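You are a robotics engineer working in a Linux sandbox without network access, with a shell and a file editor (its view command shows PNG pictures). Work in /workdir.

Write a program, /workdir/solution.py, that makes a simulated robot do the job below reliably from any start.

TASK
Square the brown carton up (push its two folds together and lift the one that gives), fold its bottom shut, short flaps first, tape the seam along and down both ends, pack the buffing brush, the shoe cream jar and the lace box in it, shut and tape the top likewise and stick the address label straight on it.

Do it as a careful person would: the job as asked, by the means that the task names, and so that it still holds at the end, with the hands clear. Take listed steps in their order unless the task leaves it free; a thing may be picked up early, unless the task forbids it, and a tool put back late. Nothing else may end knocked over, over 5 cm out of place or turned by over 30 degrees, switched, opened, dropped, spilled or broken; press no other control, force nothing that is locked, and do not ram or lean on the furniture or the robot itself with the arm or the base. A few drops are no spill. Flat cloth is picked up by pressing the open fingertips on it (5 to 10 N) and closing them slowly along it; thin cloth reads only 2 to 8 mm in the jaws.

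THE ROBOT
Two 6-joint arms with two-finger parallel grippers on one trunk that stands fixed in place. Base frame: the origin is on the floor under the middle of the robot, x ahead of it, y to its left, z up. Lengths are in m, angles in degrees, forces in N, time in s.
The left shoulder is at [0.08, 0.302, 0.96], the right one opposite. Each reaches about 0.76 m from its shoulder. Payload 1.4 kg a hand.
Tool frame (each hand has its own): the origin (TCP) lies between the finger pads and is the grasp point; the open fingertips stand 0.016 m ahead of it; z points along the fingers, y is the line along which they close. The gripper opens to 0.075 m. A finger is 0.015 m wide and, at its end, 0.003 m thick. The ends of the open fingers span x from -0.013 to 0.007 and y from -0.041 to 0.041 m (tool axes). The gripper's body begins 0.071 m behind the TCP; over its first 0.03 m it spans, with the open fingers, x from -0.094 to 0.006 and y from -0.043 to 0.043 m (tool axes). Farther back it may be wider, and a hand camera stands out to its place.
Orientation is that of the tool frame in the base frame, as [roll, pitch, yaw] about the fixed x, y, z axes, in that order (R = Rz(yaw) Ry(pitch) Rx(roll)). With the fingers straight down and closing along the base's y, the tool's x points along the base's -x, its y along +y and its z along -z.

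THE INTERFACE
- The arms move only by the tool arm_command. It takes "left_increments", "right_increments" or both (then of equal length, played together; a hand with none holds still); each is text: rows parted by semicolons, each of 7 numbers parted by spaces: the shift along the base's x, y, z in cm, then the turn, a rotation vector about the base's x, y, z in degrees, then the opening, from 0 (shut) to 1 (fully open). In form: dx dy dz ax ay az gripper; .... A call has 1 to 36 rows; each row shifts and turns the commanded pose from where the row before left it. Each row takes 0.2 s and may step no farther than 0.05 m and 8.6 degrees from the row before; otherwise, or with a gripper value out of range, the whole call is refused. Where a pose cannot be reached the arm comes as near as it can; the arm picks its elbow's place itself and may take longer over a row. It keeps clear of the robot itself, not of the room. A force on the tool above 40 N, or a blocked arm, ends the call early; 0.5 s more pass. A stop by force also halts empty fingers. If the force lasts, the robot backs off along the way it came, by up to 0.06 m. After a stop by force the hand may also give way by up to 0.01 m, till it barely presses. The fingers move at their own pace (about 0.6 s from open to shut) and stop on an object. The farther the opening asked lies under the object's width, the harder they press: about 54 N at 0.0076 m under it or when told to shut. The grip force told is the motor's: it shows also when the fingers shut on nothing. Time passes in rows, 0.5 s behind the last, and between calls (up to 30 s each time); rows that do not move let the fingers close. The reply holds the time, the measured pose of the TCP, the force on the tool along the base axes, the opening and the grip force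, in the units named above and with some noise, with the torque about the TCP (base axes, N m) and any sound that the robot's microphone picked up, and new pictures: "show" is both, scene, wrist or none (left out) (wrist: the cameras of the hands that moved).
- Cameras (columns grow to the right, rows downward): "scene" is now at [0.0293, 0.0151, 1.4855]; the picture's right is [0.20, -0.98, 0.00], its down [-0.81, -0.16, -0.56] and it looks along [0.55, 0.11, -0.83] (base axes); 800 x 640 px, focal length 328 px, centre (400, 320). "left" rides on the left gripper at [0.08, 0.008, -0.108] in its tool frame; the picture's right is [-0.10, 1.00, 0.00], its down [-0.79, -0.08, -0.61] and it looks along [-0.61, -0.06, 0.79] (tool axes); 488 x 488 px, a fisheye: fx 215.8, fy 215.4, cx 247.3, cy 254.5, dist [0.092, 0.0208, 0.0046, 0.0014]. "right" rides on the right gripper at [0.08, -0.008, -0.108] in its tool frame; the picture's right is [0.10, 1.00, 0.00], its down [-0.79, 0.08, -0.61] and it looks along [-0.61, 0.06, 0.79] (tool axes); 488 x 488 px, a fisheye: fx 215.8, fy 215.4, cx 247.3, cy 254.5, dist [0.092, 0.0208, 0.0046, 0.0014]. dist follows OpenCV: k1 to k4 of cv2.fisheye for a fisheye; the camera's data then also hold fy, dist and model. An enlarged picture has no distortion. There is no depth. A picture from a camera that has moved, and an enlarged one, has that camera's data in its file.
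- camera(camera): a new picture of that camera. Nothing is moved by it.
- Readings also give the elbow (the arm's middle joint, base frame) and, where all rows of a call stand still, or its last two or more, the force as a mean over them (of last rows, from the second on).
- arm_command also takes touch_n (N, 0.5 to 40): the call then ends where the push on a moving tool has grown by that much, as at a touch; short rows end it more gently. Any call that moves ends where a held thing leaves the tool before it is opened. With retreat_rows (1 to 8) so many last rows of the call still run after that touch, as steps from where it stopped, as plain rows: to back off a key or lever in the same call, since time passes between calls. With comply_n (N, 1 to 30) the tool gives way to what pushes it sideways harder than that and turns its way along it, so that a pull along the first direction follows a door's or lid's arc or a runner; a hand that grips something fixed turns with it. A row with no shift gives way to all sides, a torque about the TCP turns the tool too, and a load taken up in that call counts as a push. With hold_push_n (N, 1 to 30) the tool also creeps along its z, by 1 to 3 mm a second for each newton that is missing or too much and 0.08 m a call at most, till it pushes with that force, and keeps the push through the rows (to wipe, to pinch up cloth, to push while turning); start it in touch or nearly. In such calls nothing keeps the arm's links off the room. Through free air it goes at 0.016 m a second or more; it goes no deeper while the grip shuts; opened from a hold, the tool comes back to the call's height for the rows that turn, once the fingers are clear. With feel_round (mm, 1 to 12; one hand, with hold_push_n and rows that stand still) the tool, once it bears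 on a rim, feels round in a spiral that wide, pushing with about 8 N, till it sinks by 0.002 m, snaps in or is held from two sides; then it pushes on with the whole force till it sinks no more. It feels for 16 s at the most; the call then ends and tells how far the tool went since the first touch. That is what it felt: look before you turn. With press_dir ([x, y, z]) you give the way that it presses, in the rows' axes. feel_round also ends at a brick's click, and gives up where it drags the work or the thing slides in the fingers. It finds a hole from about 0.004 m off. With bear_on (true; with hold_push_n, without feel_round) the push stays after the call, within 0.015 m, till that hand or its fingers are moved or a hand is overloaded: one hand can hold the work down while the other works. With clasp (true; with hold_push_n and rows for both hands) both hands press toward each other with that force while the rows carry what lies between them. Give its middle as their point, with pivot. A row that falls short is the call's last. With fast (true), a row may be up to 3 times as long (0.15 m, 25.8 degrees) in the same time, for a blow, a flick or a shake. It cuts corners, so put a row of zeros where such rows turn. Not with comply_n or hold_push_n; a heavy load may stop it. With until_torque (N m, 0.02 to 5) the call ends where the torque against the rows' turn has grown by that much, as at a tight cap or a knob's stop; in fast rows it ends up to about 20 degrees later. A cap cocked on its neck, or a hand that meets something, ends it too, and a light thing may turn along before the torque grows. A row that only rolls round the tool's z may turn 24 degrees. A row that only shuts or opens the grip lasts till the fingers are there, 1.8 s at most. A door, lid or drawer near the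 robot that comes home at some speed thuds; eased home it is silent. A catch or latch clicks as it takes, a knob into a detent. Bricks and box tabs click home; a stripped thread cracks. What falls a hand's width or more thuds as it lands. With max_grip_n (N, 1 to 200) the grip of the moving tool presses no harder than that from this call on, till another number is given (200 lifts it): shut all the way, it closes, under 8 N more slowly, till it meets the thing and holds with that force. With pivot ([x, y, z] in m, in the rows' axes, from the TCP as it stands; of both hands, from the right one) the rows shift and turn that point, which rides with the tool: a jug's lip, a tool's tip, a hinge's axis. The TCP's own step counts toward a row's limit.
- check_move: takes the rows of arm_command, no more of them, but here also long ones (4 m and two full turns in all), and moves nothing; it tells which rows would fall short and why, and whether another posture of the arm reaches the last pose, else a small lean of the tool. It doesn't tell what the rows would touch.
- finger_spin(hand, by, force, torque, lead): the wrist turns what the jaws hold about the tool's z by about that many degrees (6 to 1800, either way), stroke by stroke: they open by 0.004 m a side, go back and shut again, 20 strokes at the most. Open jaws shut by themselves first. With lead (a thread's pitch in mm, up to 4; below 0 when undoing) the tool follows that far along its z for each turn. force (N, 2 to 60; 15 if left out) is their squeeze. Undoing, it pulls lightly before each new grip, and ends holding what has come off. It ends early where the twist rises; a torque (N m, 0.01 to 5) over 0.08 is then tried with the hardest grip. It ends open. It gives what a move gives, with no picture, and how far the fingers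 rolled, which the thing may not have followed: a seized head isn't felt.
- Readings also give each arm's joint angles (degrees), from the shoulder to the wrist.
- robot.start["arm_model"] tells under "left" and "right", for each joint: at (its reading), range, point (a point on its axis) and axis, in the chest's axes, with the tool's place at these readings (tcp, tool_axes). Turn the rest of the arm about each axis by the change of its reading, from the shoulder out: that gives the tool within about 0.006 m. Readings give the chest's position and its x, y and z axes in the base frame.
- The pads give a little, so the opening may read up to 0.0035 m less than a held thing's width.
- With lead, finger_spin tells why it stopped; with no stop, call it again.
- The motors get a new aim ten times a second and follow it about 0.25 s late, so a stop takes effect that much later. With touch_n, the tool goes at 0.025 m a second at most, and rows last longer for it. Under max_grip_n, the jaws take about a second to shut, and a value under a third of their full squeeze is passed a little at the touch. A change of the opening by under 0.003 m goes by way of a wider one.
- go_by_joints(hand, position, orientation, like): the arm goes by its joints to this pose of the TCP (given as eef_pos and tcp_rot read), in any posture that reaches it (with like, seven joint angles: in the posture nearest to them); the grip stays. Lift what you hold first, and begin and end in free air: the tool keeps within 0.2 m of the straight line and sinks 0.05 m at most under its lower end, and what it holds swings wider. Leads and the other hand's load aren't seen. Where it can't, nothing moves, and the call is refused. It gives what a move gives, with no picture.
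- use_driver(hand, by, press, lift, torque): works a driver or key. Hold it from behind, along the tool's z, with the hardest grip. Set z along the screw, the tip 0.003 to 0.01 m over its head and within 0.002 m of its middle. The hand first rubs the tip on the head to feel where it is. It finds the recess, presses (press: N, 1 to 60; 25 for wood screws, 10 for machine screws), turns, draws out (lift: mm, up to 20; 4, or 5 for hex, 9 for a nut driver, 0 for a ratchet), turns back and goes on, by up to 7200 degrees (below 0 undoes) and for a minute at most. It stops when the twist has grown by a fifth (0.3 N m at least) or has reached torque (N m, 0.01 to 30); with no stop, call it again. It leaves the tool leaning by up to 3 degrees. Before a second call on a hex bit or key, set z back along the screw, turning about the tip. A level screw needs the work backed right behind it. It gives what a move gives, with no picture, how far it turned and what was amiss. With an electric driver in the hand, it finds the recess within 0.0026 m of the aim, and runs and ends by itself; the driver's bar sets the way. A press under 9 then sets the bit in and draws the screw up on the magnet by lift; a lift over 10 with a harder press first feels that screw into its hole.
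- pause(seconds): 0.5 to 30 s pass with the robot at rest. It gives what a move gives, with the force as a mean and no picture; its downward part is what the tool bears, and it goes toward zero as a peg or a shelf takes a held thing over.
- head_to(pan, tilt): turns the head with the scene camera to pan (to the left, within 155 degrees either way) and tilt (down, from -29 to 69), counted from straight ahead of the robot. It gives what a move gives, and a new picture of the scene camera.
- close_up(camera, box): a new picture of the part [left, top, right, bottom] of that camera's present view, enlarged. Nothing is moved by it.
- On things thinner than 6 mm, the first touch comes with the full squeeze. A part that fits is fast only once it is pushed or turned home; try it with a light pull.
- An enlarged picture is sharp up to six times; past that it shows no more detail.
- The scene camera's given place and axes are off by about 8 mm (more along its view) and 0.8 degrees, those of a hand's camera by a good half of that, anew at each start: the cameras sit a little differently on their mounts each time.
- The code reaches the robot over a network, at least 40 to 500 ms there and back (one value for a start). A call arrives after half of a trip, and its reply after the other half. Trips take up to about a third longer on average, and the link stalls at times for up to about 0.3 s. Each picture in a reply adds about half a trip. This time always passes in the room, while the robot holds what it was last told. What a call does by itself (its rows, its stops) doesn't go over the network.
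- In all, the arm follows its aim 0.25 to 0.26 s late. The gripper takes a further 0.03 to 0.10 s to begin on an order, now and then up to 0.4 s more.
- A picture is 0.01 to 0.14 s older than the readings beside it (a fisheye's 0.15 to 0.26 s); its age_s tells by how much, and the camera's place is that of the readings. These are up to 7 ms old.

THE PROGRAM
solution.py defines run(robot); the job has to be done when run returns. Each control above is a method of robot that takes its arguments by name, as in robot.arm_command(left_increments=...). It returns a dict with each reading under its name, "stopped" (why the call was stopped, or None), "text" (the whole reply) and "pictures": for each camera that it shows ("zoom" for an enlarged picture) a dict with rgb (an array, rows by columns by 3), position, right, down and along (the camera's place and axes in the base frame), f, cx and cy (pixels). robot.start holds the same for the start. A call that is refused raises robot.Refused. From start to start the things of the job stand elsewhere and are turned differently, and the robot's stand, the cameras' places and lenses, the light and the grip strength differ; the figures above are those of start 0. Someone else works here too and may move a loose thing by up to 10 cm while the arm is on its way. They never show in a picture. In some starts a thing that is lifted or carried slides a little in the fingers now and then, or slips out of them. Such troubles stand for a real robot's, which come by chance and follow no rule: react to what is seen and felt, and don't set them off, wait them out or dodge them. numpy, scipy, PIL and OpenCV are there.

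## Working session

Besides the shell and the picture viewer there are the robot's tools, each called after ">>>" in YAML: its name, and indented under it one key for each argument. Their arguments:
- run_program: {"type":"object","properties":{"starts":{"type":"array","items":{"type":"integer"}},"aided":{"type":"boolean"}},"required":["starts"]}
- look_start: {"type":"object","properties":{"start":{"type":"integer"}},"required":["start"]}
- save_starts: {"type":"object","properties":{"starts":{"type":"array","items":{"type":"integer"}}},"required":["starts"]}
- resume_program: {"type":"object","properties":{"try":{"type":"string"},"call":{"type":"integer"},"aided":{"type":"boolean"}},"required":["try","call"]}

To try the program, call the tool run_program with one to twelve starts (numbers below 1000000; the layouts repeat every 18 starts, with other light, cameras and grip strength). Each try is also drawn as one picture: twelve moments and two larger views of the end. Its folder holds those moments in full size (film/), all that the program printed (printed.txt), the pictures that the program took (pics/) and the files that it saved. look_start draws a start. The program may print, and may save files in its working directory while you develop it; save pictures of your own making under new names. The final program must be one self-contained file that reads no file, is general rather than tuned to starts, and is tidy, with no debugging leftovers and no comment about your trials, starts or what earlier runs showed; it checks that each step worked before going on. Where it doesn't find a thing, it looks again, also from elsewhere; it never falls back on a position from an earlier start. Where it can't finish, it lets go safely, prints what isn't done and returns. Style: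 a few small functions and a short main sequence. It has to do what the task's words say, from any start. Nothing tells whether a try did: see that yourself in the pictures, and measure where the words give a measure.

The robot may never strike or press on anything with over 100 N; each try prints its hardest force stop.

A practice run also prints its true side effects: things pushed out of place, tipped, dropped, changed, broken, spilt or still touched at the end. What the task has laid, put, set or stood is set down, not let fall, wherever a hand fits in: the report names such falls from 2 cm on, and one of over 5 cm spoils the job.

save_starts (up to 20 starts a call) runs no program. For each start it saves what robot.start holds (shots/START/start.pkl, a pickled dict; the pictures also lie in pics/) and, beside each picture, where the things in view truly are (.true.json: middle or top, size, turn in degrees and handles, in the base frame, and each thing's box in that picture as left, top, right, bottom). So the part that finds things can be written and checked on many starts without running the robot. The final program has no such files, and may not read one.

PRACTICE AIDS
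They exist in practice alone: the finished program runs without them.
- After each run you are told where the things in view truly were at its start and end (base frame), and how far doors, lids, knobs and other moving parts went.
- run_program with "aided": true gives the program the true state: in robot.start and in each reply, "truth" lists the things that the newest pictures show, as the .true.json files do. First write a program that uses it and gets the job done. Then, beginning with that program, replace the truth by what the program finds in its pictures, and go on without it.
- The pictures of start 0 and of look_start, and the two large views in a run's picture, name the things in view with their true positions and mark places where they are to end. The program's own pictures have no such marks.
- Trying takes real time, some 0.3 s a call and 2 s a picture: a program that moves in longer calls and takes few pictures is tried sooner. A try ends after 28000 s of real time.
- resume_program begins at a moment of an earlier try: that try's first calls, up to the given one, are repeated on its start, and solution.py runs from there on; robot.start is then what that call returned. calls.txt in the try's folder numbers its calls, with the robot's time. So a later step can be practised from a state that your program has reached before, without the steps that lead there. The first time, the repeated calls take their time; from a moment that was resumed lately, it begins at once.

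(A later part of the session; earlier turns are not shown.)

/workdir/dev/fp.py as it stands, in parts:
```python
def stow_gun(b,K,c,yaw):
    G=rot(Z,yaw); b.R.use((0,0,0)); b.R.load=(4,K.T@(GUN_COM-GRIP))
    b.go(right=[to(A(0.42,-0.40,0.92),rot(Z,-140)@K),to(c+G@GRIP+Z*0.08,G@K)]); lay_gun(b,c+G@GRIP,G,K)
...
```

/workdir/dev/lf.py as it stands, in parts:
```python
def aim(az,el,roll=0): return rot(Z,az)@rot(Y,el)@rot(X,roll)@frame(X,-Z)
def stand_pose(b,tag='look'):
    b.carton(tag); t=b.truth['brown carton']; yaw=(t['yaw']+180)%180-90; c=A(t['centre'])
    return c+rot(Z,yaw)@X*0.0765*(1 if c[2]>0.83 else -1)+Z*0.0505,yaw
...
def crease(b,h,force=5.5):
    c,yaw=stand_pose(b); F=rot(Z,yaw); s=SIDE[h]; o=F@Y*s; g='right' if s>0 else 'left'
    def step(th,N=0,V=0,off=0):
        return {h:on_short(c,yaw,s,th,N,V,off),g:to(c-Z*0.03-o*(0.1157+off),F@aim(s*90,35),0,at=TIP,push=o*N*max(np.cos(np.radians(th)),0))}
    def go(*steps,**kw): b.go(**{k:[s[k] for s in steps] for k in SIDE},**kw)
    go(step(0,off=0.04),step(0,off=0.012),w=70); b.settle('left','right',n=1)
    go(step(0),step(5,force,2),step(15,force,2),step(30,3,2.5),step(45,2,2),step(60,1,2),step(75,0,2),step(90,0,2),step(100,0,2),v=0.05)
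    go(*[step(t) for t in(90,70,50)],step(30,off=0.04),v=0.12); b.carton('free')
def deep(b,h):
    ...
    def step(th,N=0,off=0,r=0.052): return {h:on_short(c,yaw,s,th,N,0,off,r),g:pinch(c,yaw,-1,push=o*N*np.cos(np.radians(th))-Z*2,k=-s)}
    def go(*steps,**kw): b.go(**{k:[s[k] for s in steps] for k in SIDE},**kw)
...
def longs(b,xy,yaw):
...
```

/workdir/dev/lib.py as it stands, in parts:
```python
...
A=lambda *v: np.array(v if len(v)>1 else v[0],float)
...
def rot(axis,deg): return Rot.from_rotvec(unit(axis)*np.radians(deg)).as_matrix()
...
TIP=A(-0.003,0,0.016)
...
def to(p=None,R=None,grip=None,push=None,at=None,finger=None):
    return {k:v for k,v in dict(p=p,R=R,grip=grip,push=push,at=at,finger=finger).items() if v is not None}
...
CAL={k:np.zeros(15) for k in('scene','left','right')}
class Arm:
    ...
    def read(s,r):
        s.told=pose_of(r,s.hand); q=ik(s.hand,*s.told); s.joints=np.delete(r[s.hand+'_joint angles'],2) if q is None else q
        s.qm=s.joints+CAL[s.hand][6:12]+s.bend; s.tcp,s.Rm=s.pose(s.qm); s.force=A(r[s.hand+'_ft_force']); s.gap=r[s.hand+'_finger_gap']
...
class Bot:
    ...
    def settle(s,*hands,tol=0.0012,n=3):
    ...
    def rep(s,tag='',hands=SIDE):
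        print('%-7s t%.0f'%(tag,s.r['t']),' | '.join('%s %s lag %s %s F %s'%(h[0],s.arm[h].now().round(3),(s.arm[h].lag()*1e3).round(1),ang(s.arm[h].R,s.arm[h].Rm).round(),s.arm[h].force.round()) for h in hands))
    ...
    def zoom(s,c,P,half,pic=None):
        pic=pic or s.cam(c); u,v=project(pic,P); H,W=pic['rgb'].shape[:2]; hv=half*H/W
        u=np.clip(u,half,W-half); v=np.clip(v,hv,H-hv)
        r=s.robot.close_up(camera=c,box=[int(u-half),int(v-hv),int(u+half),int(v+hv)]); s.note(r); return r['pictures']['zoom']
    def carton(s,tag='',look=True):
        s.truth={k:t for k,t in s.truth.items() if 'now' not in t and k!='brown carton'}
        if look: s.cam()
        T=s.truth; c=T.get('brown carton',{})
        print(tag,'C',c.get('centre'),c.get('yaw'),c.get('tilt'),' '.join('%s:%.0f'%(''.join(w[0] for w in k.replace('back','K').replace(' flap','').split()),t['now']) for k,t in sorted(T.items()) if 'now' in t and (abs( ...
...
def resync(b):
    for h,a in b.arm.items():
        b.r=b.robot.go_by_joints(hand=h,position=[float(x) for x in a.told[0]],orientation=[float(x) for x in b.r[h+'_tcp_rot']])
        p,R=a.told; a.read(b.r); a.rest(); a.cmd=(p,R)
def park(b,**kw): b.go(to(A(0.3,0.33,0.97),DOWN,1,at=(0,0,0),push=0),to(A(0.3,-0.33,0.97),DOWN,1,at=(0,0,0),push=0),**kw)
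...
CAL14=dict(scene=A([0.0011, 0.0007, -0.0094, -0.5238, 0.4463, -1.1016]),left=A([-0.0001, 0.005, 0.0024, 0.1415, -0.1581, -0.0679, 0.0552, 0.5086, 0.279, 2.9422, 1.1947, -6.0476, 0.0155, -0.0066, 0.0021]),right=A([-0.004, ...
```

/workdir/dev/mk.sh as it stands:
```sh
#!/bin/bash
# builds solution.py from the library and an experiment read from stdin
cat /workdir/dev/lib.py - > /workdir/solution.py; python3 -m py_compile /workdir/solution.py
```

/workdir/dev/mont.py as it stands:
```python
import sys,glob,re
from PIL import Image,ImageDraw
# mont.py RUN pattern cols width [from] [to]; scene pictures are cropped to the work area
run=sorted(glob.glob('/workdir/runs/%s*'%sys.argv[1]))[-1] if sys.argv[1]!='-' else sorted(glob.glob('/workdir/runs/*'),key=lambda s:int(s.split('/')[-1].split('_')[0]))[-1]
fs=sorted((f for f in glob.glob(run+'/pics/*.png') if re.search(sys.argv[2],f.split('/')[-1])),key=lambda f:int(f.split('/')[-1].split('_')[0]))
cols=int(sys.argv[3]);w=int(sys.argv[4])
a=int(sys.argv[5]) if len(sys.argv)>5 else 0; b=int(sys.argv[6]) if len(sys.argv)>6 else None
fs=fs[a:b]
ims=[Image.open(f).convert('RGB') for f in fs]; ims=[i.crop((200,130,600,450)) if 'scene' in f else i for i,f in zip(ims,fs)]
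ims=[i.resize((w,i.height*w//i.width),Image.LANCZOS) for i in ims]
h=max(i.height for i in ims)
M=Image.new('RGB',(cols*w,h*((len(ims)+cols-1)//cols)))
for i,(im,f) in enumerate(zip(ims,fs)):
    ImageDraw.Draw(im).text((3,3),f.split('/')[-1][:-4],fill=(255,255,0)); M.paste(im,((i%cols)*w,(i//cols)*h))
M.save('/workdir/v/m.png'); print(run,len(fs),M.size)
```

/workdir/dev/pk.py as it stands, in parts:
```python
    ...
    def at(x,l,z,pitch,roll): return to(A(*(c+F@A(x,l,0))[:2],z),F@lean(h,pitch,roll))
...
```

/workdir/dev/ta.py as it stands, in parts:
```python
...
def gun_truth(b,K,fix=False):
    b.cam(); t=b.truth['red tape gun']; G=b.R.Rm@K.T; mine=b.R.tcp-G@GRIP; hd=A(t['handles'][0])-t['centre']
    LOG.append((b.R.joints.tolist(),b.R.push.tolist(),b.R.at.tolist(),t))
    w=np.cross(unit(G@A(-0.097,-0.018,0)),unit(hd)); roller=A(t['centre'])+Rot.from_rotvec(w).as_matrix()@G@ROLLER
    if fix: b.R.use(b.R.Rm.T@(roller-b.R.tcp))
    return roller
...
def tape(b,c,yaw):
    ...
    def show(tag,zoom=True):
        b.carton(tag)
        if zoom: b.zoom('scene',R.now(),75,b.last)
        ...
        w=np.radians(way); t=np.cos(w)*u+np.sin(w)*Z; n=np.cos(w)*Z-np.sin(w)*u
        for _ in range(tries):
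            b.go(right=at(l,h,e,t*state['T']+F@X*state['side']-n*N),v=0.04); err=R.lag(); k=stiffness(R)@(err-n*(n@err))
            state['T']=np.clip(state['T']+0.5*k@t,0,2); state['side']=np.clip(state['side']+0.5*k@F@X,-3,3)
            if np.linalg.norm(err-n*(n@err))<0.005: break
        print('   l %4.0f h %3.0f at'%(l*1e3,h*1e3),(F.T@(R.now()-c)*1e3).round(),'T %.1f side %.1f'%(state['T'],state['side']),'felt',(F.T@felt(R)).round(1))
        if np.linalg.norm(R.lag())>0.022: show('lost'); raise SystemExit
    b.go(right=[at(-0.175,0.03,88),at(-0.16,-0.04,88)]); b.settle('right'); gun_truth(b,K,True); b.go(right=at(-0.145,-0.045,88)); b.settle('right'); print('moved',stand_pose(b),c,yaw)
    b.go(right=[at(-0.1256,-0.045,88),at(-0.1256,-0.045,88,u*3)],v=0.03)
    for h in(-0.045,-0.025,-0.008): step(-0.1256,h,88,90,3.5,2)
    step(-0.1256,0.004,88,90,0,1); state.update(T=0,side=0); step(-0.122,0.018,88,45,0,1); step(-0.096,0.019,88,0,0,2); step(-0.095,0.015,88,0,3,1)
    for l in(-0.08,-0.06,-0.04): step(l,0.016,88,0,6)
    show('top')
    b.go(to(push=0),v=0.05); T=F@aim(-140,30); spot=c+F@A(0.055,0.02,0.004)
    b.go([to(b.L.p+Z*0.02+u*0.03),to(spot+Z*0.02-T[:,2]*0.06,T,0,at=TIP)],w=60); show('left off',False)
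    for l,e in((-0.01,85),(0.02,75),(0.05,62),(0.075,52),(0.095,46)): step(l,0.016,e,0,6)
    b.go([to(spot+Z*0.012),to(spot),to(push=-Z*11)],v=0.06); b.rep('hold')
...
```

```bash
cd /workdir; python3 - <<'E'
s=open('dev/ta.py').read()
i=s.index("    b.go(right=[at(-0.1256,-0.045,88)")
s=s[:i]+"""    def true(): print('      true',(F.T@(gun_truth(b,K)-c)*1e3).round(),(F.T@(stand_pose(b,'  ')[0]-c)*1e3).round())
    for N in(0,1,1.5,2,2.5,3,3.5,4): print('N',N); step(-0.1256,-0.05,88,90,N,1)
    true()
    for h in np.arange(-0.045,-0.004,0.005): step(-0.1256,h,88,90,4,1)
    true()
    step(-0.1256,0.004,88,90,0,1); state.update(T=0,side=0); step(-0.122,0.018,88,45,0,1); step(-0.102,0.019,88,0,0,2)
    for N in(1,1.5,2,2.5,3,3.5,4): print('N',N); step(-0.102,0.016,88,0,N,1)
    true()
    for l in(-0.096,-0.09,-0.084,-0.078,-0.072,-0.066,-0.06,-0.04): step(l,0.016,88,0,6,1)
    true()
    b.go(to(push=0),v=0.05); T=F@aim(-133,26); spot=c+F@A(0.055,0.02,0.004)
    b.go([to(b.L.p+Z*0.02+u*0.03),to(spot+Z*0.02-T[:,2]*0.06,T,0,at=TIP)],w=60)
    for l,e in((-0.01,82),(0.02,70),(0.05,55),(0.075,43),(0.085,36)): step(l,0.016,e,0,6)
    b.go([to(spot+Z*0.012),to(spot),to(push=-Z*12)],v=0.06); b.rep('hold'); true()
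    for l in(0.09,0.095,0.1,0.105): step(l,0.016,36,0,4,1)
    step(0.108,0.016,36,0,0,1); step(0.12,0.017,36,-30,0,1); step(0.13,0.004,36,-60,0,2); step(0.128,-0.008,36,-90,0,2)
    for N in(1,1.5,2,2.5,3,3.5,4,4.5): print('N',N); step(0.1256,-0.008,36,-90,N,1)
    true()
    for h in np.arange(-0.013,-0.056,-0.005): step(0.1256,h,36,-90,4.5,1)
    true(); show('down'); step(0.1256,-0.05,36,-90,0,1)
    b.go([to(push=0),to(spot+Z*0.03-T[:,2]*0.08),to(A(0.42,0.25,0.97),aim(-40,60))],w=60)
    for e in(42,48,54,60,66): step(0.1256,-0.05,e,-90,0,1)
    for l,h in((0.14,-0.04),(0.16,-0.02),(0.17,0),(0.17,0.03)): step(l,h,60,-90,0,1)
    b.go(right=at(0.17,0.06,62),v=0.08); b.go(right=[at(0,0.08,80),at(-0.2,0.08,88)]); b.carton('away'); b.zoom('scene',c,75,b.last)
    return K
"""
open('dev/ta.py','w').write(s)
E
(cat dev/lf.py dev/gun.py dev/ta.py dev/tp.py dev/fp.py dev/pk.py; cat <<'E'
def run(robot):
    CAL.update(CAL14); b=Bot(robot); resync(b); b.truth.setdefault('red tape gun',dict(centre=[0.498,-0.48,0.769],yaw=-105,tilt=0))
    crease(b,'left'); crease(b,'right'); deep(b,'left'); deep(b,'right'); b.carton('shorts')
    longs(b,(0.45,-0.11),42); c,yaw=stand_pose(b); b.rep()
    if b.truth['back top flap']['now']<88: return
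    K=tape(b,c,yaw); print('TAPED')
    stow_gun(b,K,A(0.491,-0.479,0.769),-105); park(b,w=60); b.carton('end')
E
) | dev/mk.sh
```

```text
(no output)
```

>>> resume_program:
  try: "066_start14"
  call: 349
  aided: true

```text
start 14: the program ran to its end; ended at 931 s after 215 calls; force stops 0; side effects: none; picture: runs/067_start14/film.png
truly, at the start (base frame, m): buffing brush middle [0.392, 0.166, 0.757], turned -3.0 degrees; brown carton inside top [0.372, -0.023, 0.818], turned -85.0 degrees; shoe cream jar middle [0.402, -0.534, 0.76], turned -166.0 degrees; lace box middle [0.396, 0.291, 0.752], turned 132.0 degrees; address label middle [0.518, 0.237, 0.815], turned -98.0 degrees; brown carton back bottom flap middle [0.341, -0.176, 0.751], turned to 0.0 degrees (shut 90.0, open 0.0); brown carton front bottom flap middle [0.328, -0.027, 0.742], turned to 0.0 degrees (shut 90.0, open 0.0); brown carton left bottom flap middle [0.329, 0.009, 0.748], turned to 0.0 degrees (shut 90.0, open 0.0); brown carton back wall middle [0.429, -0.169, 0.751], turned to 178.0 degrees (shut 90.0, open 0.0); brown carton left wall middle [0.413, 0.016, 0.748], turned to 2.0 degrees (shut 90.0, open 0.0); brown carton back top flap middle [0.518, -0.161, 0.751], turned to 0.0 degrees (shut 90.0, open 0.0); brown carton front top flap middle [0.505, -0.012, 0.742], turned to 0.0 degrees (shut 90.0, open 0.0); brown carton left top flap middle [0.498, 0.023, 0.748], turned to 0.0 degrees (shut 90.0, open 0.0); label feeder middle [0.543, 0.233, 0.777], turned -98.0 degrees; red tape gun middle [0.556, -0.381, 0.769], turned 8.0 degrees; leaflet middle [0.736, -0.05, 0.873], turned -89.0 degrees
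truly, at the end (base frame, m): brown carton middle [0.514, -0.059, 0.792], turned -44.0 degrees; buffing brush middle [0.493, -0.092, 0.764], turned -45.0 degrees; lace box middle [0.488, -0.161, 0.759], turned 136.0 degrees; address label middle [0.516, 0.245, 0.815], turned -103.0 degrees; brown carton back wall middle [0.408, -0.17, 0.792], turned to 90.4 degrees (shut 90.0, open 0.0); brown carton back top flap middle [0.435, -0.143, 0.843], turned to 90.1 degrees (shut 90.0, open 0.0); brown carton right top flap middle [0.514, -0.166, 0.839], turned to 90.0 degrees (shut 90.0, open 0.0); brown carton left top flap middle [0.408, -0.064, 0.839], turned to 90.0 degrees (shut 90.0, open 0.0); brown carton back bottom flap middle [0.435, -0.143, 0.742], turned to 90.0 degrees (shut 90.0, open 0.0); red tape gun middle [0.487, -0.478, 0.769], turned -105.0 degrees; label feeder middle [0.542, 0.24, 0.777], turned -103.0 degrees; brown carton right wall middle [0.542, -0.193, 0.792], turned to 89.6 degrees (shut 90.0, open 0.0); brown carton front top flap middle [0.488, -0.087, 0.843], turned to 90.3 degrees (shut 90.0, open 0.0); brown carton left wall middle [0.381, -0.037, 0.792], turned to 89.6 degrees (shut 90.0, open 0.0); brown carton right bottom flap middle [0.514, -0.166, 0.745], turned to 89.7 degrees (shut 90.0, open 0.0); brown carton left bottom flap middle [0.408, -0.064, 0.745], turned to 89.7 degrees (shut 90.0, open 0.0)
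truly, parts that move: brown carton back bottom flap turns from 90 (shut) to 0 (open) degrees: 0 at the start, 0 to 90 on the way, 90 at the end; brown carton front bottom flap turns from 90 (shut) to 0 (open) degrees: 0 at the start, 0 to 90.2 on the way, 90 at the end; brown carton left bottom flap turns from 90 (shut) to 0 (open) degrees: 0 at the start, 0 to 89.9 on the way, 89.7 at the end; brown carton back wall turns from 90 (shut) to 0 (open) degrees: 178 at the start, 90.3 to 178 on the way, 90.4 at the end; brown carton left wall turns from 90 (shut) to 0 (open) degrees: 2 at the start, 2 to 89.7 on the way, 89.6 at the end; brown carton back top flap turns from 90 (shut) to 0 (open) degrees: 0 at the start, -2.1 to 90.5 on the way, 90.1 at the end; brown carton front top flap turns from 90 (shut) to 0 (open) degrees: 0 at the start, -0.1 to 90.4 on the way, 90.3 at the end; brown carton left top flap turns from 90 (shut) to 0 (open) degrees: 0 at the start, -1.1 to 138.8 on the way, 90 at the end
 -8 at [  3. 130. -10.] T 0.0 side -3.0 felt [-3.6 -3.   0.6]
N 3.5
   l  126 h  -8 at [  3. 130. -10.] T 0.0 side -3.0 felt [-3.7 -3.4  0.7]
N 4
   l  126 h  -8 at [  4. 130. -10.] T 0.0 side -3.0 felt [-3.9 -3.8  0.8]
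N 4.5
   l  126 h  -8 at [  3. 130. -11.] T 0.0 side -3.0 felt [-3.6 -4.5  0.7]
   C [0.51, -0.055, 0.792] -46.0 90 Kb:90 Kt:90 Kw:90 ft:90 lb:90 lt:90 lw:90 rb:90 rt:90
      true [ -2. 124. -11.] [-1. -1.  0.]
   l  126 h -13 at [ -3. 122. -15.] T 0.0 side -2.6 felt [-3.3 -3.9  0.6]
   >> t882 ['heard: rip']
   l  126 h -18 at [ -3. 122. -19.] T 0.3 side -1.9 felt [-2.6 -4.1  0.3]
   l  126 h -23 at [ -4. 122. -23.] T 0.8 side -1.0 felt [-1.4 -4.4 -0.4]
   l  126 h -28 at [ -4. 121. -29.] T 1.2 side -0.1 felt [-0.9 -4.1 -0.6]
   l  126 h -33 at [ -4. 120. -33.] T 1.7 side 0.9 felt [-0.1 -3.9 -1. ]
   l  126 h -38 at [ -4. 119. -39.] T 2.0 side 1.7 felt [ 0.1 -3.3 -0.9]
   l  126 h -43 at [ -1. 119. -44.] T 2.0 side 1.9 felt [-0.3 -2.4 -0.5]
   l  126 h -48 at [ -0. 119. -47.] T 2.0 side 2.1 felt [-0.2 -2.3 -0.8]
   l  126 h -53 at [  0. 119. -53.] T 2.0 side 2.0 felt [-0.4 -2.  -0.4]
   C [0.514, -0.06, 0.792] -44.0 90 Kb:90 Kt:90 Kw:90 ft:90 lb:90 lt:90 lw:90 rb:90 rt:90
      true [  0. 116. -52.] [ -1. -10.   0.]
down C [0.514, -0.06, 0.792] -44.0 90 Kb:90 Kt:90 Kw:90 ft:90 lb:90 lt:90 lw:90 rb:90 rt:90
   l  126 h -50 at [  6. 132. -59.] T 0.0 side -0.8 felt [-1.7  2.2  1.6]
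   l  126 h -50 at [  0. 123. -48.] T 0.4 side -0.5 felt [-1.2  0.5 -0. ]
   l  126 h -50 at [  2. 127. -50.] T 0.0 side -1.2 felt [-1.5  0.5  0.3]
   l  126 h -50 at [  0. 121. -51.] T 0.0 side -1.6 felt [-3.6  1.6  2.2]
   l  126 h -50 at [ -2. 125. -52.] T 0.0 side -1.7 felt [-2.   0.2  0.6]
   l  126 h -50 at [  3. 130. -49.] T 0.0 side -2.5 felt [-2.3 -0.2  0.5]
   l  140 h -40 at [-13. 131. -50.] T 1.0 side -0.6 felt [-2.   0.5  0.9]
   l  160 h -20 at [ -5. 158. -27.] T 0.2 side -1.0 felt [-2.2  0.7  1.3]
   l  170 h   0 at [ -4. 167.  -3.] T 0.3 side -0.5 felt [-0.9  0.2  0.2]
   l  170 h  30 at [ -0. 169.  28.] T 0.0 side -0.9 felt [-1.5  0.5  0.7]
   >> t910 ['heard: snap']
away C [0.514, -0.059, 0.792] -44.0 90 Kt:90 ft:90 lb:90 lt:90 lw:90 rt:90 rw:90
TAPED
over    t921 r [ 0.488 -0.429  0.781] lag [-2.5 -0.3  0.8] [-0.  1. -0.] F [ 2. -0. -3.]
gun [0.491, -0.479, 0.786] -105.0 1
laid    t923 r [ 0.483 -0.429  0.766] lag [ 2.6 -0.3  1.5] [ 0. -1. -0.] F [-2. -0.  2.]
end C [0.514, -0.059, 0.792] -44.0 90 Kb:90 Kt:90 Kw:90 ft:90 lt:90 lw:90 rt:90 rw:90
```

```bash
cd /workdir; cut -c1-130 runs/067_start14/printed.txt | head -170
```

```text
look C [0.491, 0.0, 0.792] -95.0 90 Kt:1 Kw:91 lb:90 lt:-1 lw:89 rb:90 rw:89
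free C [0.49, 0.006, 0.792] -94.0 90 Kb:90 Kt:1 Kw:91 fb:90 lb:90 lt:49 lw:89 rb:90 rw:89
look C [0.49, 0.006, 0.792] -94.0 90 Kb:90 Kt:1 Kw:91 fb:90 lb:90 lt:49 lw:89 rb:90 rw:89
free C [0.488, 0.006, 0.792] -95.0 90 Kt:1 Kw:91 fb:90 lb:90 lt:49 lw:89 rb:90 rt:51 rw:89
look C [0.488, 0.006, 0.792] -95.0 90 Kt:1 Kw:91 fb:90 lb:90 lt:49 lw:89 rb:90 rt:51 rw:89
by      t628 l [0.417 0.096 0.885] lag [1.9 1.7 1. ] [-0. -1. -0.] F [-3.  0. -1.] | r [ 0.33  -0.049  0.9  ] lag [-0.7  0.4  0.5]
most C [0.489, 0.005, 0.792] -95.0 90 Kb:90 Kt:-1 Kw:91 fb:90 lb:90 lt:139 lw:89 rb:90 rt:52 rw:89
   d 46 h 37 [ 0.001 -0.001  0.   ] [-0. -3.  5.]
look C [0.499, 0.006, 0.792] -94.0 90 Kb:90 Kt:-1 Kw:91 lb:90 lt:84 lw:89 rb:90 rt:50 rw:89
by      t668 l [0.352 0.084 0.899] lag [-1.2  0.2  2. ] [-0.  0. -0.] F [-1.  1.  2.] | r [ 0.416 -0.073  0.886] lag [ 0.4 -0.8 -0
most C [0.499, 0.0, 0.793] -94.0 90 Kb:90 Kw:91 fb:90 lb:90 lt:84 lw:89 rb:90 rt:139 rw:89
   d 51 h 44 [ 0.    -0.006  0.001] [1. 3. 4.]
shorts C [0.499, 0.0, 0.792] -94.0 90 Kb:90 Kw:91 fb:90 lb:90 lt:84 lw:89 rb:90 rt:84 rw:89
look C [0.499, 0.0, 0.792] -94.0 90 Kb:90 Kw:91 fb:90 lb:90 lt:84 lw:89 rb:90 rt:84 rw:89
pinch   t710 l [0.35  0.078 0.899] lag [0.8 0.4 1.2] [-0. -0. -0.] F [ 2. -0.  1.]
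look C [0.505, -0.054, 0.793] -48.0 90 Kb:90 Kw:91 fb:90 lb:90 lt:84 lw:89 rb:90 rt:84
roll15 C [0.505, -0.055, 0.793] -47.0 90 Kb:90 Kt:14 Kw:91 fb:90 lb:90 lt:84 lw:89 rb:90 rt:84
roll30 C [0.506, -0.055, 0.792] -47.0 90 Kb:90 Kt:28 Kw:91 fb:90 lb:90 lt:84 lw:89 rb:90 rt:85
roll42 C [0.507, -0.056, 0.793] -47.0 90 Kb:90 Kt:41 Kw:91 fb:90 lb:90 lt:86 lw:89 rb:90 rt:87
let go C [0.508, -0.056, 0.792] -47.0 90 Kb:90 Kt:19 Kw:91 fb:90 lb:90 lt:84 lw:89 rb:90 rt:84
look C [0.508, -0.056, 0.792] -47.0 90 Kb:90 Kt:19 Kw:91 fb:90 lb:90 lt:84 lw:89 rb:90 rt:84
near C [0.509, -0.054, 0.793] -46.0 90 Kb:90 Kt:90 Kw:90 fb:90 lt:90 lw:90 rb:90 rt:90 rw:90
        t736 l [ 0.464 -0.007  0.902] lag [-2.1  0.9 -1.4] [-0.  0. -1.] F [ 0.  0. -0.] | r [ 0.497 -0.178  0.853] lag [-4.  -1.5
roll15 C [0.51, -0.054, 0.792] -46.0 90 Kb:90 Kt:90 Kw:90 fb:90 ft:14 lt:90 lw:90 rb:90 rt:90 rw:90
roll30 C [0.51, -0.054, 0.792] -46.0 90 Kb:90 Kt:90 Kw:90 ft:29 lb:90 lt:90 lw:90 rb:90 rt:90 rw:90
roll42 C [0.51, -0.054, 0.792] -46.0 90 Kb:90 Kt:90 Kw:90 ft:41 lb:90 lt:90 lw:90 rb:90 rt:90 rw:90
let go C [0.51, -0.054, 0.792] -46.0 90 Kb:90 Kt:90 Kw:90 fb:90 ft:18 lt:90 lw:90 rb:90 rt:90 rw:90
look C [0.51, -0.054, 0.792] -46.0 90 Kb:90 Kt:90 Kw:90 fb:90 ft:18 lt:90 lw:90 rb:90 rt:90 rw:90
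by      t752 l [ 0.481 -0.024  0.907] lag [-2.1  2.3 -2.1] [ 0.  0. -0.] F [ 2. -0.  1.] | r [ 0.497 -0.178  0.853] lag [-4.2 -1.7
   hook 30 [53. 45. 51.] [-3. -0.  3.]
    C [0.51, -0.054, 0.792] -46.0 90 Kb:90 Kt:90 Kw:90 fb:90 ft:29 lt:90 lw:90 rb:90 rt:90 rw:90
   hook 45 [42. 44. 44.] [-5.  1.  2.]
    C [0.51, -0.054, 0.792] -46.0 90 Kb:90 Kt:90 Kw:90 ft:44 lb:90 lt:90 lw:90 rb:90 rt:90 rw:90
   hook 60 [30. 45. 30.] [-4.  0.  3.]
    C [0.51, -0.054, 0.792] -46.0 90 Kb:90 Kt:90 Kw:90 ft:64 lb:90 lt:90 lw:90 rb:90 rt:90 rw:90
   hook 75 [25. 44. 13.] [-5.  1.  7.]
    C [0.51, -0.054, 0.792] -46.0 90 Kt:90 Kw:90 fb:90 ft:87 lb:90 lt:90 lw:90 rb:90 rt:90 rw:90
   hook 90 [23. 44.  8.] [-7.  1. -4.]
    C [0.51, -0.054, 0.792] -46.0 90 Kt:90 Kw:90 fb:90 ft:90 lb:90 lt:90 lw:90 rb:90 rt:90 rw:90
held C [0.51, -0.054, 0.792] -46.0 90 Kt:90 Kw:90 fb:90 ft:90 lb:90 lt:92 lw:90 rb:90 rt:92 rw:90
        t763 l [ 0.429 -0.072  0.85 ] lag [-5.7 -2.7 -3.8] [-1.  1. -1.] F [ 0.  3. 20.] | r [ 0.498 -0.178  0.852] lag [-4.5 -1.7
alone C [0.51, -0.054, 0.792] -46.0 90 Kb:90 Kt:90 Kw:90 fb:90 ft:90 lb:90 lt:93 lw:90 rb:90 rt:93
        t768 l [ 0.429 -0.072  0.85 ] lag [-5.5 -2.7 -3.7] [-1.  1. -1.] F [-2.  4. 21.] | r [ 0.35  -0.328  1.003] lag [ 0.1 -1.8
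look C [0.51, -0.054, 0.792] -46.0 90 Kb:90 Kt:90 Kw:90 ft:90 lb:90 lt:93 lw:90 rb:90 rt:93 rw:90
        t768 l [ 0.429 -0.072  0.85 ] lag [-5.5 -2.7 -3.7] [-1.  1. -1.] F [-2.  4. 21.] | r [ 0.35  -0.328  1.003] lag [ 0.1 -1.8
gun [0.498, -0.48, 0.769] -105.0 0
margin 35.518503325234036 26.760265205486093
at      t779 r [ 0.491 -0.43   0.765] lag [ 2.  -0.4  2.2] [ 0. -0. -0.] F [-6.  1.  1.]
gap 0.0219 52.3 [-3.6, 0.5, 0.5]
look C [0.51, -0.054, 0.792] -46.0 90 Kb:90 Kt:90 Kw:90 ft:90 lb:90 lt:93 lw:90 rb:90 rt:93
moved (array([ 0.455 , -0.1071,  0.8425]), 44.0) [ 0.455  -0.1071  0.8425] 44.0
N 0
   l -126 h -50 at [   1. -127.  -49.] T 0.0 side -0.0 felt [-0.   0.  -0.1]
N 1
   l -126 h -50 at [   2. -126.  -48.] T 0.0 side -0.1 felt [-0.2  0.9 -0.2]
N 1.5
   l -126 h -50 at [   2. -127.  -48.] T 0.0 side -0.2 felt [-0.3  1.5 -0.2]
N 2
   l -126 h -50 at [   2. -127.  -48.] T 0.0 side -0.3 felt [-0.4  2.  -0.1]
N 2.5
   l -126 h -50 at [   2. -128.  -48.] T 0.0 side -0.5 felt [-0.7  2.6  0. ]
N 3
   l -126 h -50 at [   3. -129.  -48.] T 0.0 side -0.8 felt [-1.   3.1  0.1]
N 3.5
   >> t806 ['heard: rip']
   l -126 h -50 at [   2. -130.  -48.] T 0.0 side -0.9 felt [-1.   3.7 -0.1]
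N 4
   l -126 h -50 at [   3. -131.  -47.] T 0.0 side -1.0 felt [-1.2  4.2 -0. ]
   C [0.51, -0.054, 0.792] -46.0 90 Kb:90 Kt:90 Kw:90 ft:90 lb:90 lt:93 lw:90 rb:90 rt:93
      true [   0. -127.  -49.] [0. 0. 0.]
   l -126 h -45 at [   1. -131.  -46.] T 0.4 side -1.5 felt [-2.   4.4  1.1]
   l -126 h -40 at [   1. -131.  -42.] T 1.0 side -2.0 felt [-2.5  4.4  1.7]
   >> t812 ['heard: rip']
   l -126 h -35 at [   0. -131.  -35.] T 0.9 side -2.0 felt [-1.9  4.4  1.1]
   l -126 h -30 at [  -0. -131.  -30.] T 1.0 side -2.0 felt [-2.1  4.4  1.3]
   l -126 h -25 at [  -0. -131.  -25.] T 0.9 side -1.9 felt [-1.8  4.4  1. ]
   l -126 h -20 at [  -0. -132.  -22.] T 1.3 side -2.3 felt [-2.6  4.5  1.9]
   >> t816 ['heard: rip']
   l -126 h -15 at [  -0. -131.  -16.] T 1.5 side -2.4 felt [-2.4  4.4  1.8]
   l -126 h -10 at [  -2. -132.  -11.] T 1.3 side -2.0 felt [-1.7  4.5  1.3]
   l -126 h  -5 at [  -1. -131.   -5.] T 1.1 side -1.8 felt [-1.5  4.4  1.2]
   C [0.51, -0.054, 0.792] -46.0 90 Kb:90 Kt:90 Kw:90 ft:90 lb:90 lt:93 lw:90 rb:90 rt:93
      true [  -6. -127.   -7.] [0. 0. 0.]
   l -126 h   4 at [  -0. -129.    4.] T 1.2 side -1.8 felt [-1.7  0.2  1.3]
   l -122 h  18 at [   1. -124.   19.] T 0.2 side -0.2 felt [-0.   0.1 -0.1]
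   l -102 h  19 at [  -1. -100.   16.] T 0.1 side -0.0 felt [-0.8  0.1  0.8]
N 1
   l -102 h  16 at [  -0. -100.   16.] T 0.0 side 0.0 felt [-0. -0. -1.]
N 1.5
   l -102 h  16 at [  -0. -100.   15.] T 0.0 side 0.1 felt [-0.1 -0.1 -1.4]
N 2
   l -102 h  16 at [   1. -100.   15.] T 0.0 side -0.1 felt [-0.5 -0.1 -1.6]
N 2.5
   l -102 h  16 at [   1. -100.   15.] T 0.0 side -0.3 felt [-0.7 -0.1 -2.1]
N 3
   l -102 h  16 at [   1. -101.   16.] T 0.0 side -0.6 felt [-0.9 -0.1 -2.6]
N 3.5
   >> t830 ['heard: rip']
   l -102 h  16 at [   1. -101.   16.] T 0.0 side -0.8 felt [-1.  -0.1 -3.2]
N 4
   l -102 h  16 at [   1. -102.   16.] T 0.0 side -0.9 felt [-1.  -0.  -3.9]
   C [0.51, -0.054, 0.792] -46.0 90 Kb:90 Kt:90 Kw:90 ft:90 lb:90 lt:93 lw:90 rb:90 rt:93
      true [  -1. -102.   14.] [0. 0. 0.]
   l  -96 h  16 at [  0. -99.  17.] T 0.1 side -1.0 felt [-0.7  0.2 -6.2]
   l  -90 h  16 at [  0. -98.  17.] T 0.4 side -0.9 felt [-0.5  0.6 -6.3]
   >> t835 ['heard: rip']
   l  -84 h  16 at [  1. -89.  18.] T 0.6 side -1.2 felt [-1.   0.7 -6. ]
   l  -78 h  16 at [  1. -82.  17.] T 0.7 side -1.3 felt [-1.   0.8 -6.2]
   l  -72 h  16 at [ -1. -75.  18.] T 0.8 side -1.1 felt [-0.3  0.9 -6.9]
   >> t838 ['heard: rip']
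   l  -66 h  16 at [  0. -66.  18.] T 0.8 side -1.2 felt [-0.7  0.8 -6.6]
   l  -60 h  16 at [ -0. -60.  18.] T 0.8 side -1.1 felt [-0.4  0.8 -6.9]
   >> t841 ['heard: rip']
   l  -40 h  16 at [  0. -40.  18.] T 0.8 side -1.1 felt [-0.3  0.8 -7. ]
   C [0.51, -0.054, 0.792] -46.0 90 Kb:90 Kt:90 Kw:90 ft:90 lb:90 lt:93 lw:90 rb:90 rt:93
      true [ -5. -41.  14.] [0. 0. 0.]
   >> t849 ['heard: rip']
   l  -10 h  16 at [ 1. -9. 19.] T 0.8 side -1.5 felt [-0.2  0.6 -7.3]
   >> t851 ['heard: rip']
   l   20 h  16 at [ 2. 18. 20.] T 1.0 side -2.2 felt [-0.8  0.7 -6.9]
   >> t852 ['heard: rip']
   l   50 h  16 at [-2. 46. 20.] T 1.2 side -2.2 felt [ 0.2  0.2 -8.4]
   >> t854 ['heard: rip']
   l   75 h  16 at [-5. 68. 19.] T 1.7 side -1.8 felt [-0.5  1.2 -7.3]
   >> t856 ['heard: rip']
   l   85 h  16 at [-1. 81. 19.] T 2.0 side -2.3 felt [-1.8  2.2 -6.3]
hold    t860 l [ 0.482 -0.06   0.854] lag [-1.9  5.9 -7.3] [2. 2. 1.] F [-3.  2. 16.] | r [ 0.397 -0.05   0.861] lag [-1.5  3.7 -2
   C [0.51, -0.054, 0.792] -46.0 90 Kb:90 Kt:90 Kw:90 ft:90 lb:90 lt:90 lw:90 rb:90 rt:90
      true [-4. 79. 14.] [0. 0. 0.]
   l   90 h  16 at [-2. 87. 17.] T 2.0 side -2.2 felt [-2.   2.1 -4.2]
   >> t863 ['heard: rip']
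   l   95 h  16 at [-3. 93. 17.] T 1.8 side -1.9 felt [-1.2  1.4 -4.7]
   l  100 h  16 at [ -2. 100.  16.] T 1.6 side -1.4 felt [-0.8  1.2 -4.6]
   l  105 h  16 at [ -1. 104.  16.] T 1.5 side -1.2 felt [-0.9  1.3 -4.3]
   l  108 h  16 at [  1. 114.  16.] T 0.6 side -0.5 felt [ 0.3 -0.2 -1. ]
   l  120 h  17 at [  4. 124.  14.] T 0.5 side -1.0 felt [-1.6  0.9  0.7]
   l  130 h   4 at [ -2. 128.   1.] T 0.5 side -0.6 felt [-1.4  0.8  0.3]
   l  128 h  -8 at [  1. 128. -10.] T 0.0 side -1.0 felt [-1.4  0.6  0.4]
N 1
   l  126 h  -8 at [  1. 127. -11.] T 0.0 side -1.7 felt [-1.8 -0.5  1. ]
N 1.5
   l  126 h  -8 at [  1. 128.  -9.] T 0.0 side -2.2 felt [-1.7 -1.7  0.2]
N 2
   l  126 h  -8 at [  2. 129. -10.] T 0.0 side -2.8 felt [-2.5 -2.1  0.4]
N 2.5
   >> t874 ['heard: rip']
   l  126 h  -8 at [  2. 130. -10.] T 0.0 side -3.0 felt [-3.2 -2.7  0.4]
N 3
   l  126 h  -8 at [  3. 130. -10.] T 0.0 side -3.0 felt [-3.6 -3.   0.6]
N 3.5
   l  126 h  -8 at [  3. 130. -10.] T 0.0 side -3.0 felt [-3.7 -3.4  0.7]
N 4
   l  126 h  -8 at [  4. 130. -10.] T 0.0 side -3.0 felt [-3.9 -3.8  0.8]
N 4.5
   l  126 h  -8 at [  3. 130. -11.] T 0.0 side -3.0 felt [-3.6 -4.5  0.7]
   C [0.51, -0.055, 0.792] -46.0 90 Kb:90 Kt:90 Kw:90 ft:90 lb:90 lt:90 lw:90 rb:90 rt:90
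      true [ -2. 124. -11.] [-1. -1.  0.]
   l  126 h -13 at [ -3. 122. -15.] T 0.0 side -2.6 felt [-3.3 -3.9  0.6]
   >> t882 ['heard: rip']
   l  126 h -18 at [ -3. 122. -19.] T 0.3 side -1.9 felt [-2.6 -4.1  0.3]
   l  126 h -23 at [ -4. 122. -23.] T 0.8 side -1.0 felt [-1.4 -4.4 -0.4]
   l  126 h -28 at [ -4. 121. -29.] T 1.2 side -0.1 felt [-0.9 -4.1 -0.6]
   l  126 h -33 at [ -4. 120. -33.] T 1.7 side 0.9 felt [-0.1 -3.9 -1. ]
   l  126 h -38 at [ -4. 119. -39.] T 2.0 side 1.7 felt [ 0.1 -3.3 -0.9]
   l  126 h -43 at [ -1. 119. -44.] T 2.0 side 1.9 felt [-0.3 -2.4 -0.5]
   l  126 h -48 at [ -0. 119. -47.] T 2.0 side 2.1 felt [-0.2 -2.3 -0.8]
   l  126 h -53 at [  0. 119. -53.] T 2.0 side 2.0 felt [-0.4 -2.  -0.4]
   C [0.514, -0.06, 0.792] -44.0 90 Kb:90 Kt:90 Kw:90 ft:90 lb:90 lt:90 lw:90 rb:90 rt:90
      true [  0. 116. -52.] [ -1. -10.   0.]
down C [0.514, -0.06, 0.792] -44.0 90 Kb:90 Kt:90 Kw:90 ft:90 lb:90 lt:90 lw:90 rb:90 rt:90
```

View /workdir/runs/067_start14/film.png

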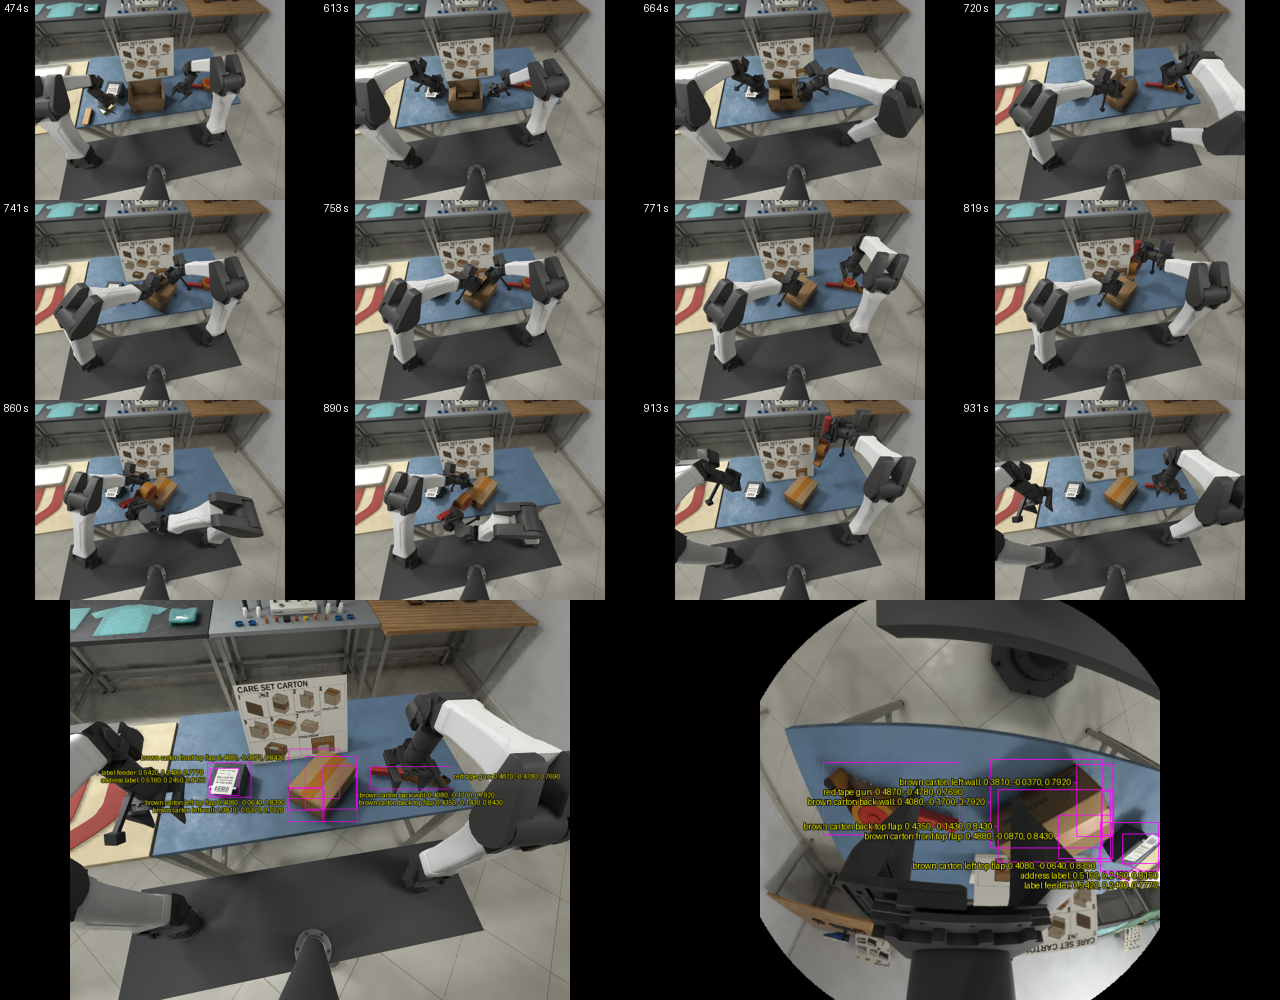

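```bash
cd /workdir; tail -1 runs/067_start14/calls.txt; (cat dev/lf.py dev/gun.py; cat <<'E'
def run(robot):
    CAL.update(CAL14); b=Bot(robot); park(b,w=60); t=b.truth['address label']; F=rot(Z,t['yaw']+90); c=A(t['centre']); e=c-F@X*0.057
    b.zoom('scene',c,45); b.zoom('scene',A(0.67,-0.12,0.78),45,b.last)
    L=b.L
    for p,R in((e+A(-0.03,0.10,0.02),aim(-60,25)),(e+A(-0.08,0.0,0.03),aim(-8,50))):
        b.go(to(p,R,1,at=(0,0,0))); b.settle('left',n=1); b.zoom('left',e+X*0.02,80)
E
) | dev/mk.sh
```

```text
564 930.3 s camera
```

>>> run_program:
  starts: [14]
  aided: true

```text
start 14: the program ran to its end; ended at 12 s after 11 calls; force stops 0; side effects: none; picture: runs/068_start14/film.png
truly, at the start (base frame, m): buffing brush middle [0.392, 0.166, 0.757], turned -3.0 degrees; brown carton inside top [0.372, -0.023, 0.818], turned -85.0 degrees; shoe cream jar middle [0.402, -0.534, 0.76], turned -166.0 degrees; lace box middle [0.396, 0.291, 0.752], turned 132.0 degrees; address label middle [0.518, 0.237, 0.815], turned -98.0 degrees; brown carton back bottom flap middle [0.341, -0.176, 0.751], turned to 0.0 degrees (shut 90.0, open 0.0); brown carton front bottom flap middle [0.328, -0.027, 0.742], turned to 0.0 degrees (shut 90.0, open 0.0); brown carton left bottom flap middle [0.329, 0.009, 0.748], turned to 0.0 degrees (shut 90.0, open 0.0); brown carton back wall middle [0.429, -0.169, 0.751], turned to 178.0 degrees (shut 90.0, open 0.0); brown carton left wall middle [0.413, 0.016, 0.748], turned to 2.0 degrees (shut 90.0, open 0.0); brown carton back top flap middle [0.518, -0.161, 0.751], turned to 0.0 degrees (shut 90.0, open 0.0); brown carton front top flap middle [0.505, -0.012, 0.742], turned to 0.0 degrees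 (shut 90.0, open 0.0); brown carton left top flap middle [0.498, 0.023, 0.748], turned to 0.0 degrees (shut 90.0, open 0.0); label feeder middle [0.543, 0.233, 0.777], turned -98.0 degrees; red tape gun middle [0.556, -0.381, 0.769], turned 8.0 degrees; leaflet middle [0.736, -0.05, 0.873], turned -89.0 degrees
truly, at the end (base frame, m): brown carton middle [0.416, -0.019, 0.742], turned -85.0 degrees; buffing brush middle [0.392, 0.166, 0.757], turned -3.0 degrees; brown carton inside top [0.372, -0.023, 0.818], turned -85.0 degrees; shoe cream jar middle [0.402, -0.534, 0.76], turned -166.0 degrees; lace box middle [0.396, 0.291, 0.752], turned 132.0 degrees; address label middle [0.518, 0.237, 0.815], turned -98.0 degrees; label feeder middle [0.543, 0.233, 0.777], turned -98.0 degrees; brown carton left wall middle [0.413, 0.016, 0.748], turned to 2.0 degrees (shut 90.0, open 0.0); brown carton left bottom flap middle [0.329, 0.009, 0.748], turned to 0.0 degrees (shut 90.0, open 0.0); brown carton back bottom flap middle [0.341, -0.176, 0.751], turned to 0.0 degrees (shut 90.0, open 0.0); brown carton left top flap middle [0.498, 0.023, 0.748], turned to 0.0 degrees (shut 90.0, open 0.0); brown carton front bottom flap middle [0.328, -0.027, 0.742], turned to 0.0 degrees (shut 90.0, open 0.0); brown carton back wall middle [0.429, -0.169, 0.751], turned to 178.0 degrees (shut 90.0, open 0.0); brown carton front top flap middle [0.505, -0.012, 0.742], turned to 0.0 degrees (shut 90.0, open 0.0); red tape gun middle [0.556, -0.381, 0.769], turned 8.0 degrees; brown carton back top flap middle [0.518, -0.161, 0.751], turned to 0.0 degrees (shut 90.0, open 0.0)
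truly, parts that move: brown carton back bottom flap turns from 90 (shut) to 0 (open) degrees: 0 at the start, 0 to 0 on the way, 0 at the end; brown carton front bottom flap turns from 90 (shut) to 0 (open) degrees: 0 at the start, 0 to 0 on the way, 0 at the end; brown carton left bottom flap turns from 90 (shut) to 0 (open) degrees: 0 at the start, 0 to 0 on the way, 0 at the end; brown carton back wall turns from 90 (shut) to 0 (open) degrees: 178 at the start, 178 to 178 on the way, 178 at the end; brown carton left wall turns from 90 (shut) to 0 (open) degrees: 2 at the start, 2 to 2 on the way, 2 at the end; brown carton back top flap turns from 90 (shut) to 0 (open) degrees: 0 at the start, 0 to 0 on the way, 0 at the end; brown carton front top flap turns from 90 (shut) to 0 (open) degrees: 0 at the start, 0 to 0 on the way, 0 at the end; brown carton left top flap turns from 90 (shut) to 0 (open) degrees: 0 at the start, 0 to 0 on the way, 0 at the end
```

```bash
cd /workdir; python3 dev/mont.py - 'zoom' 2 800
```

```text
/workdir/runs/068_start14 4 (1600, 1600)
```

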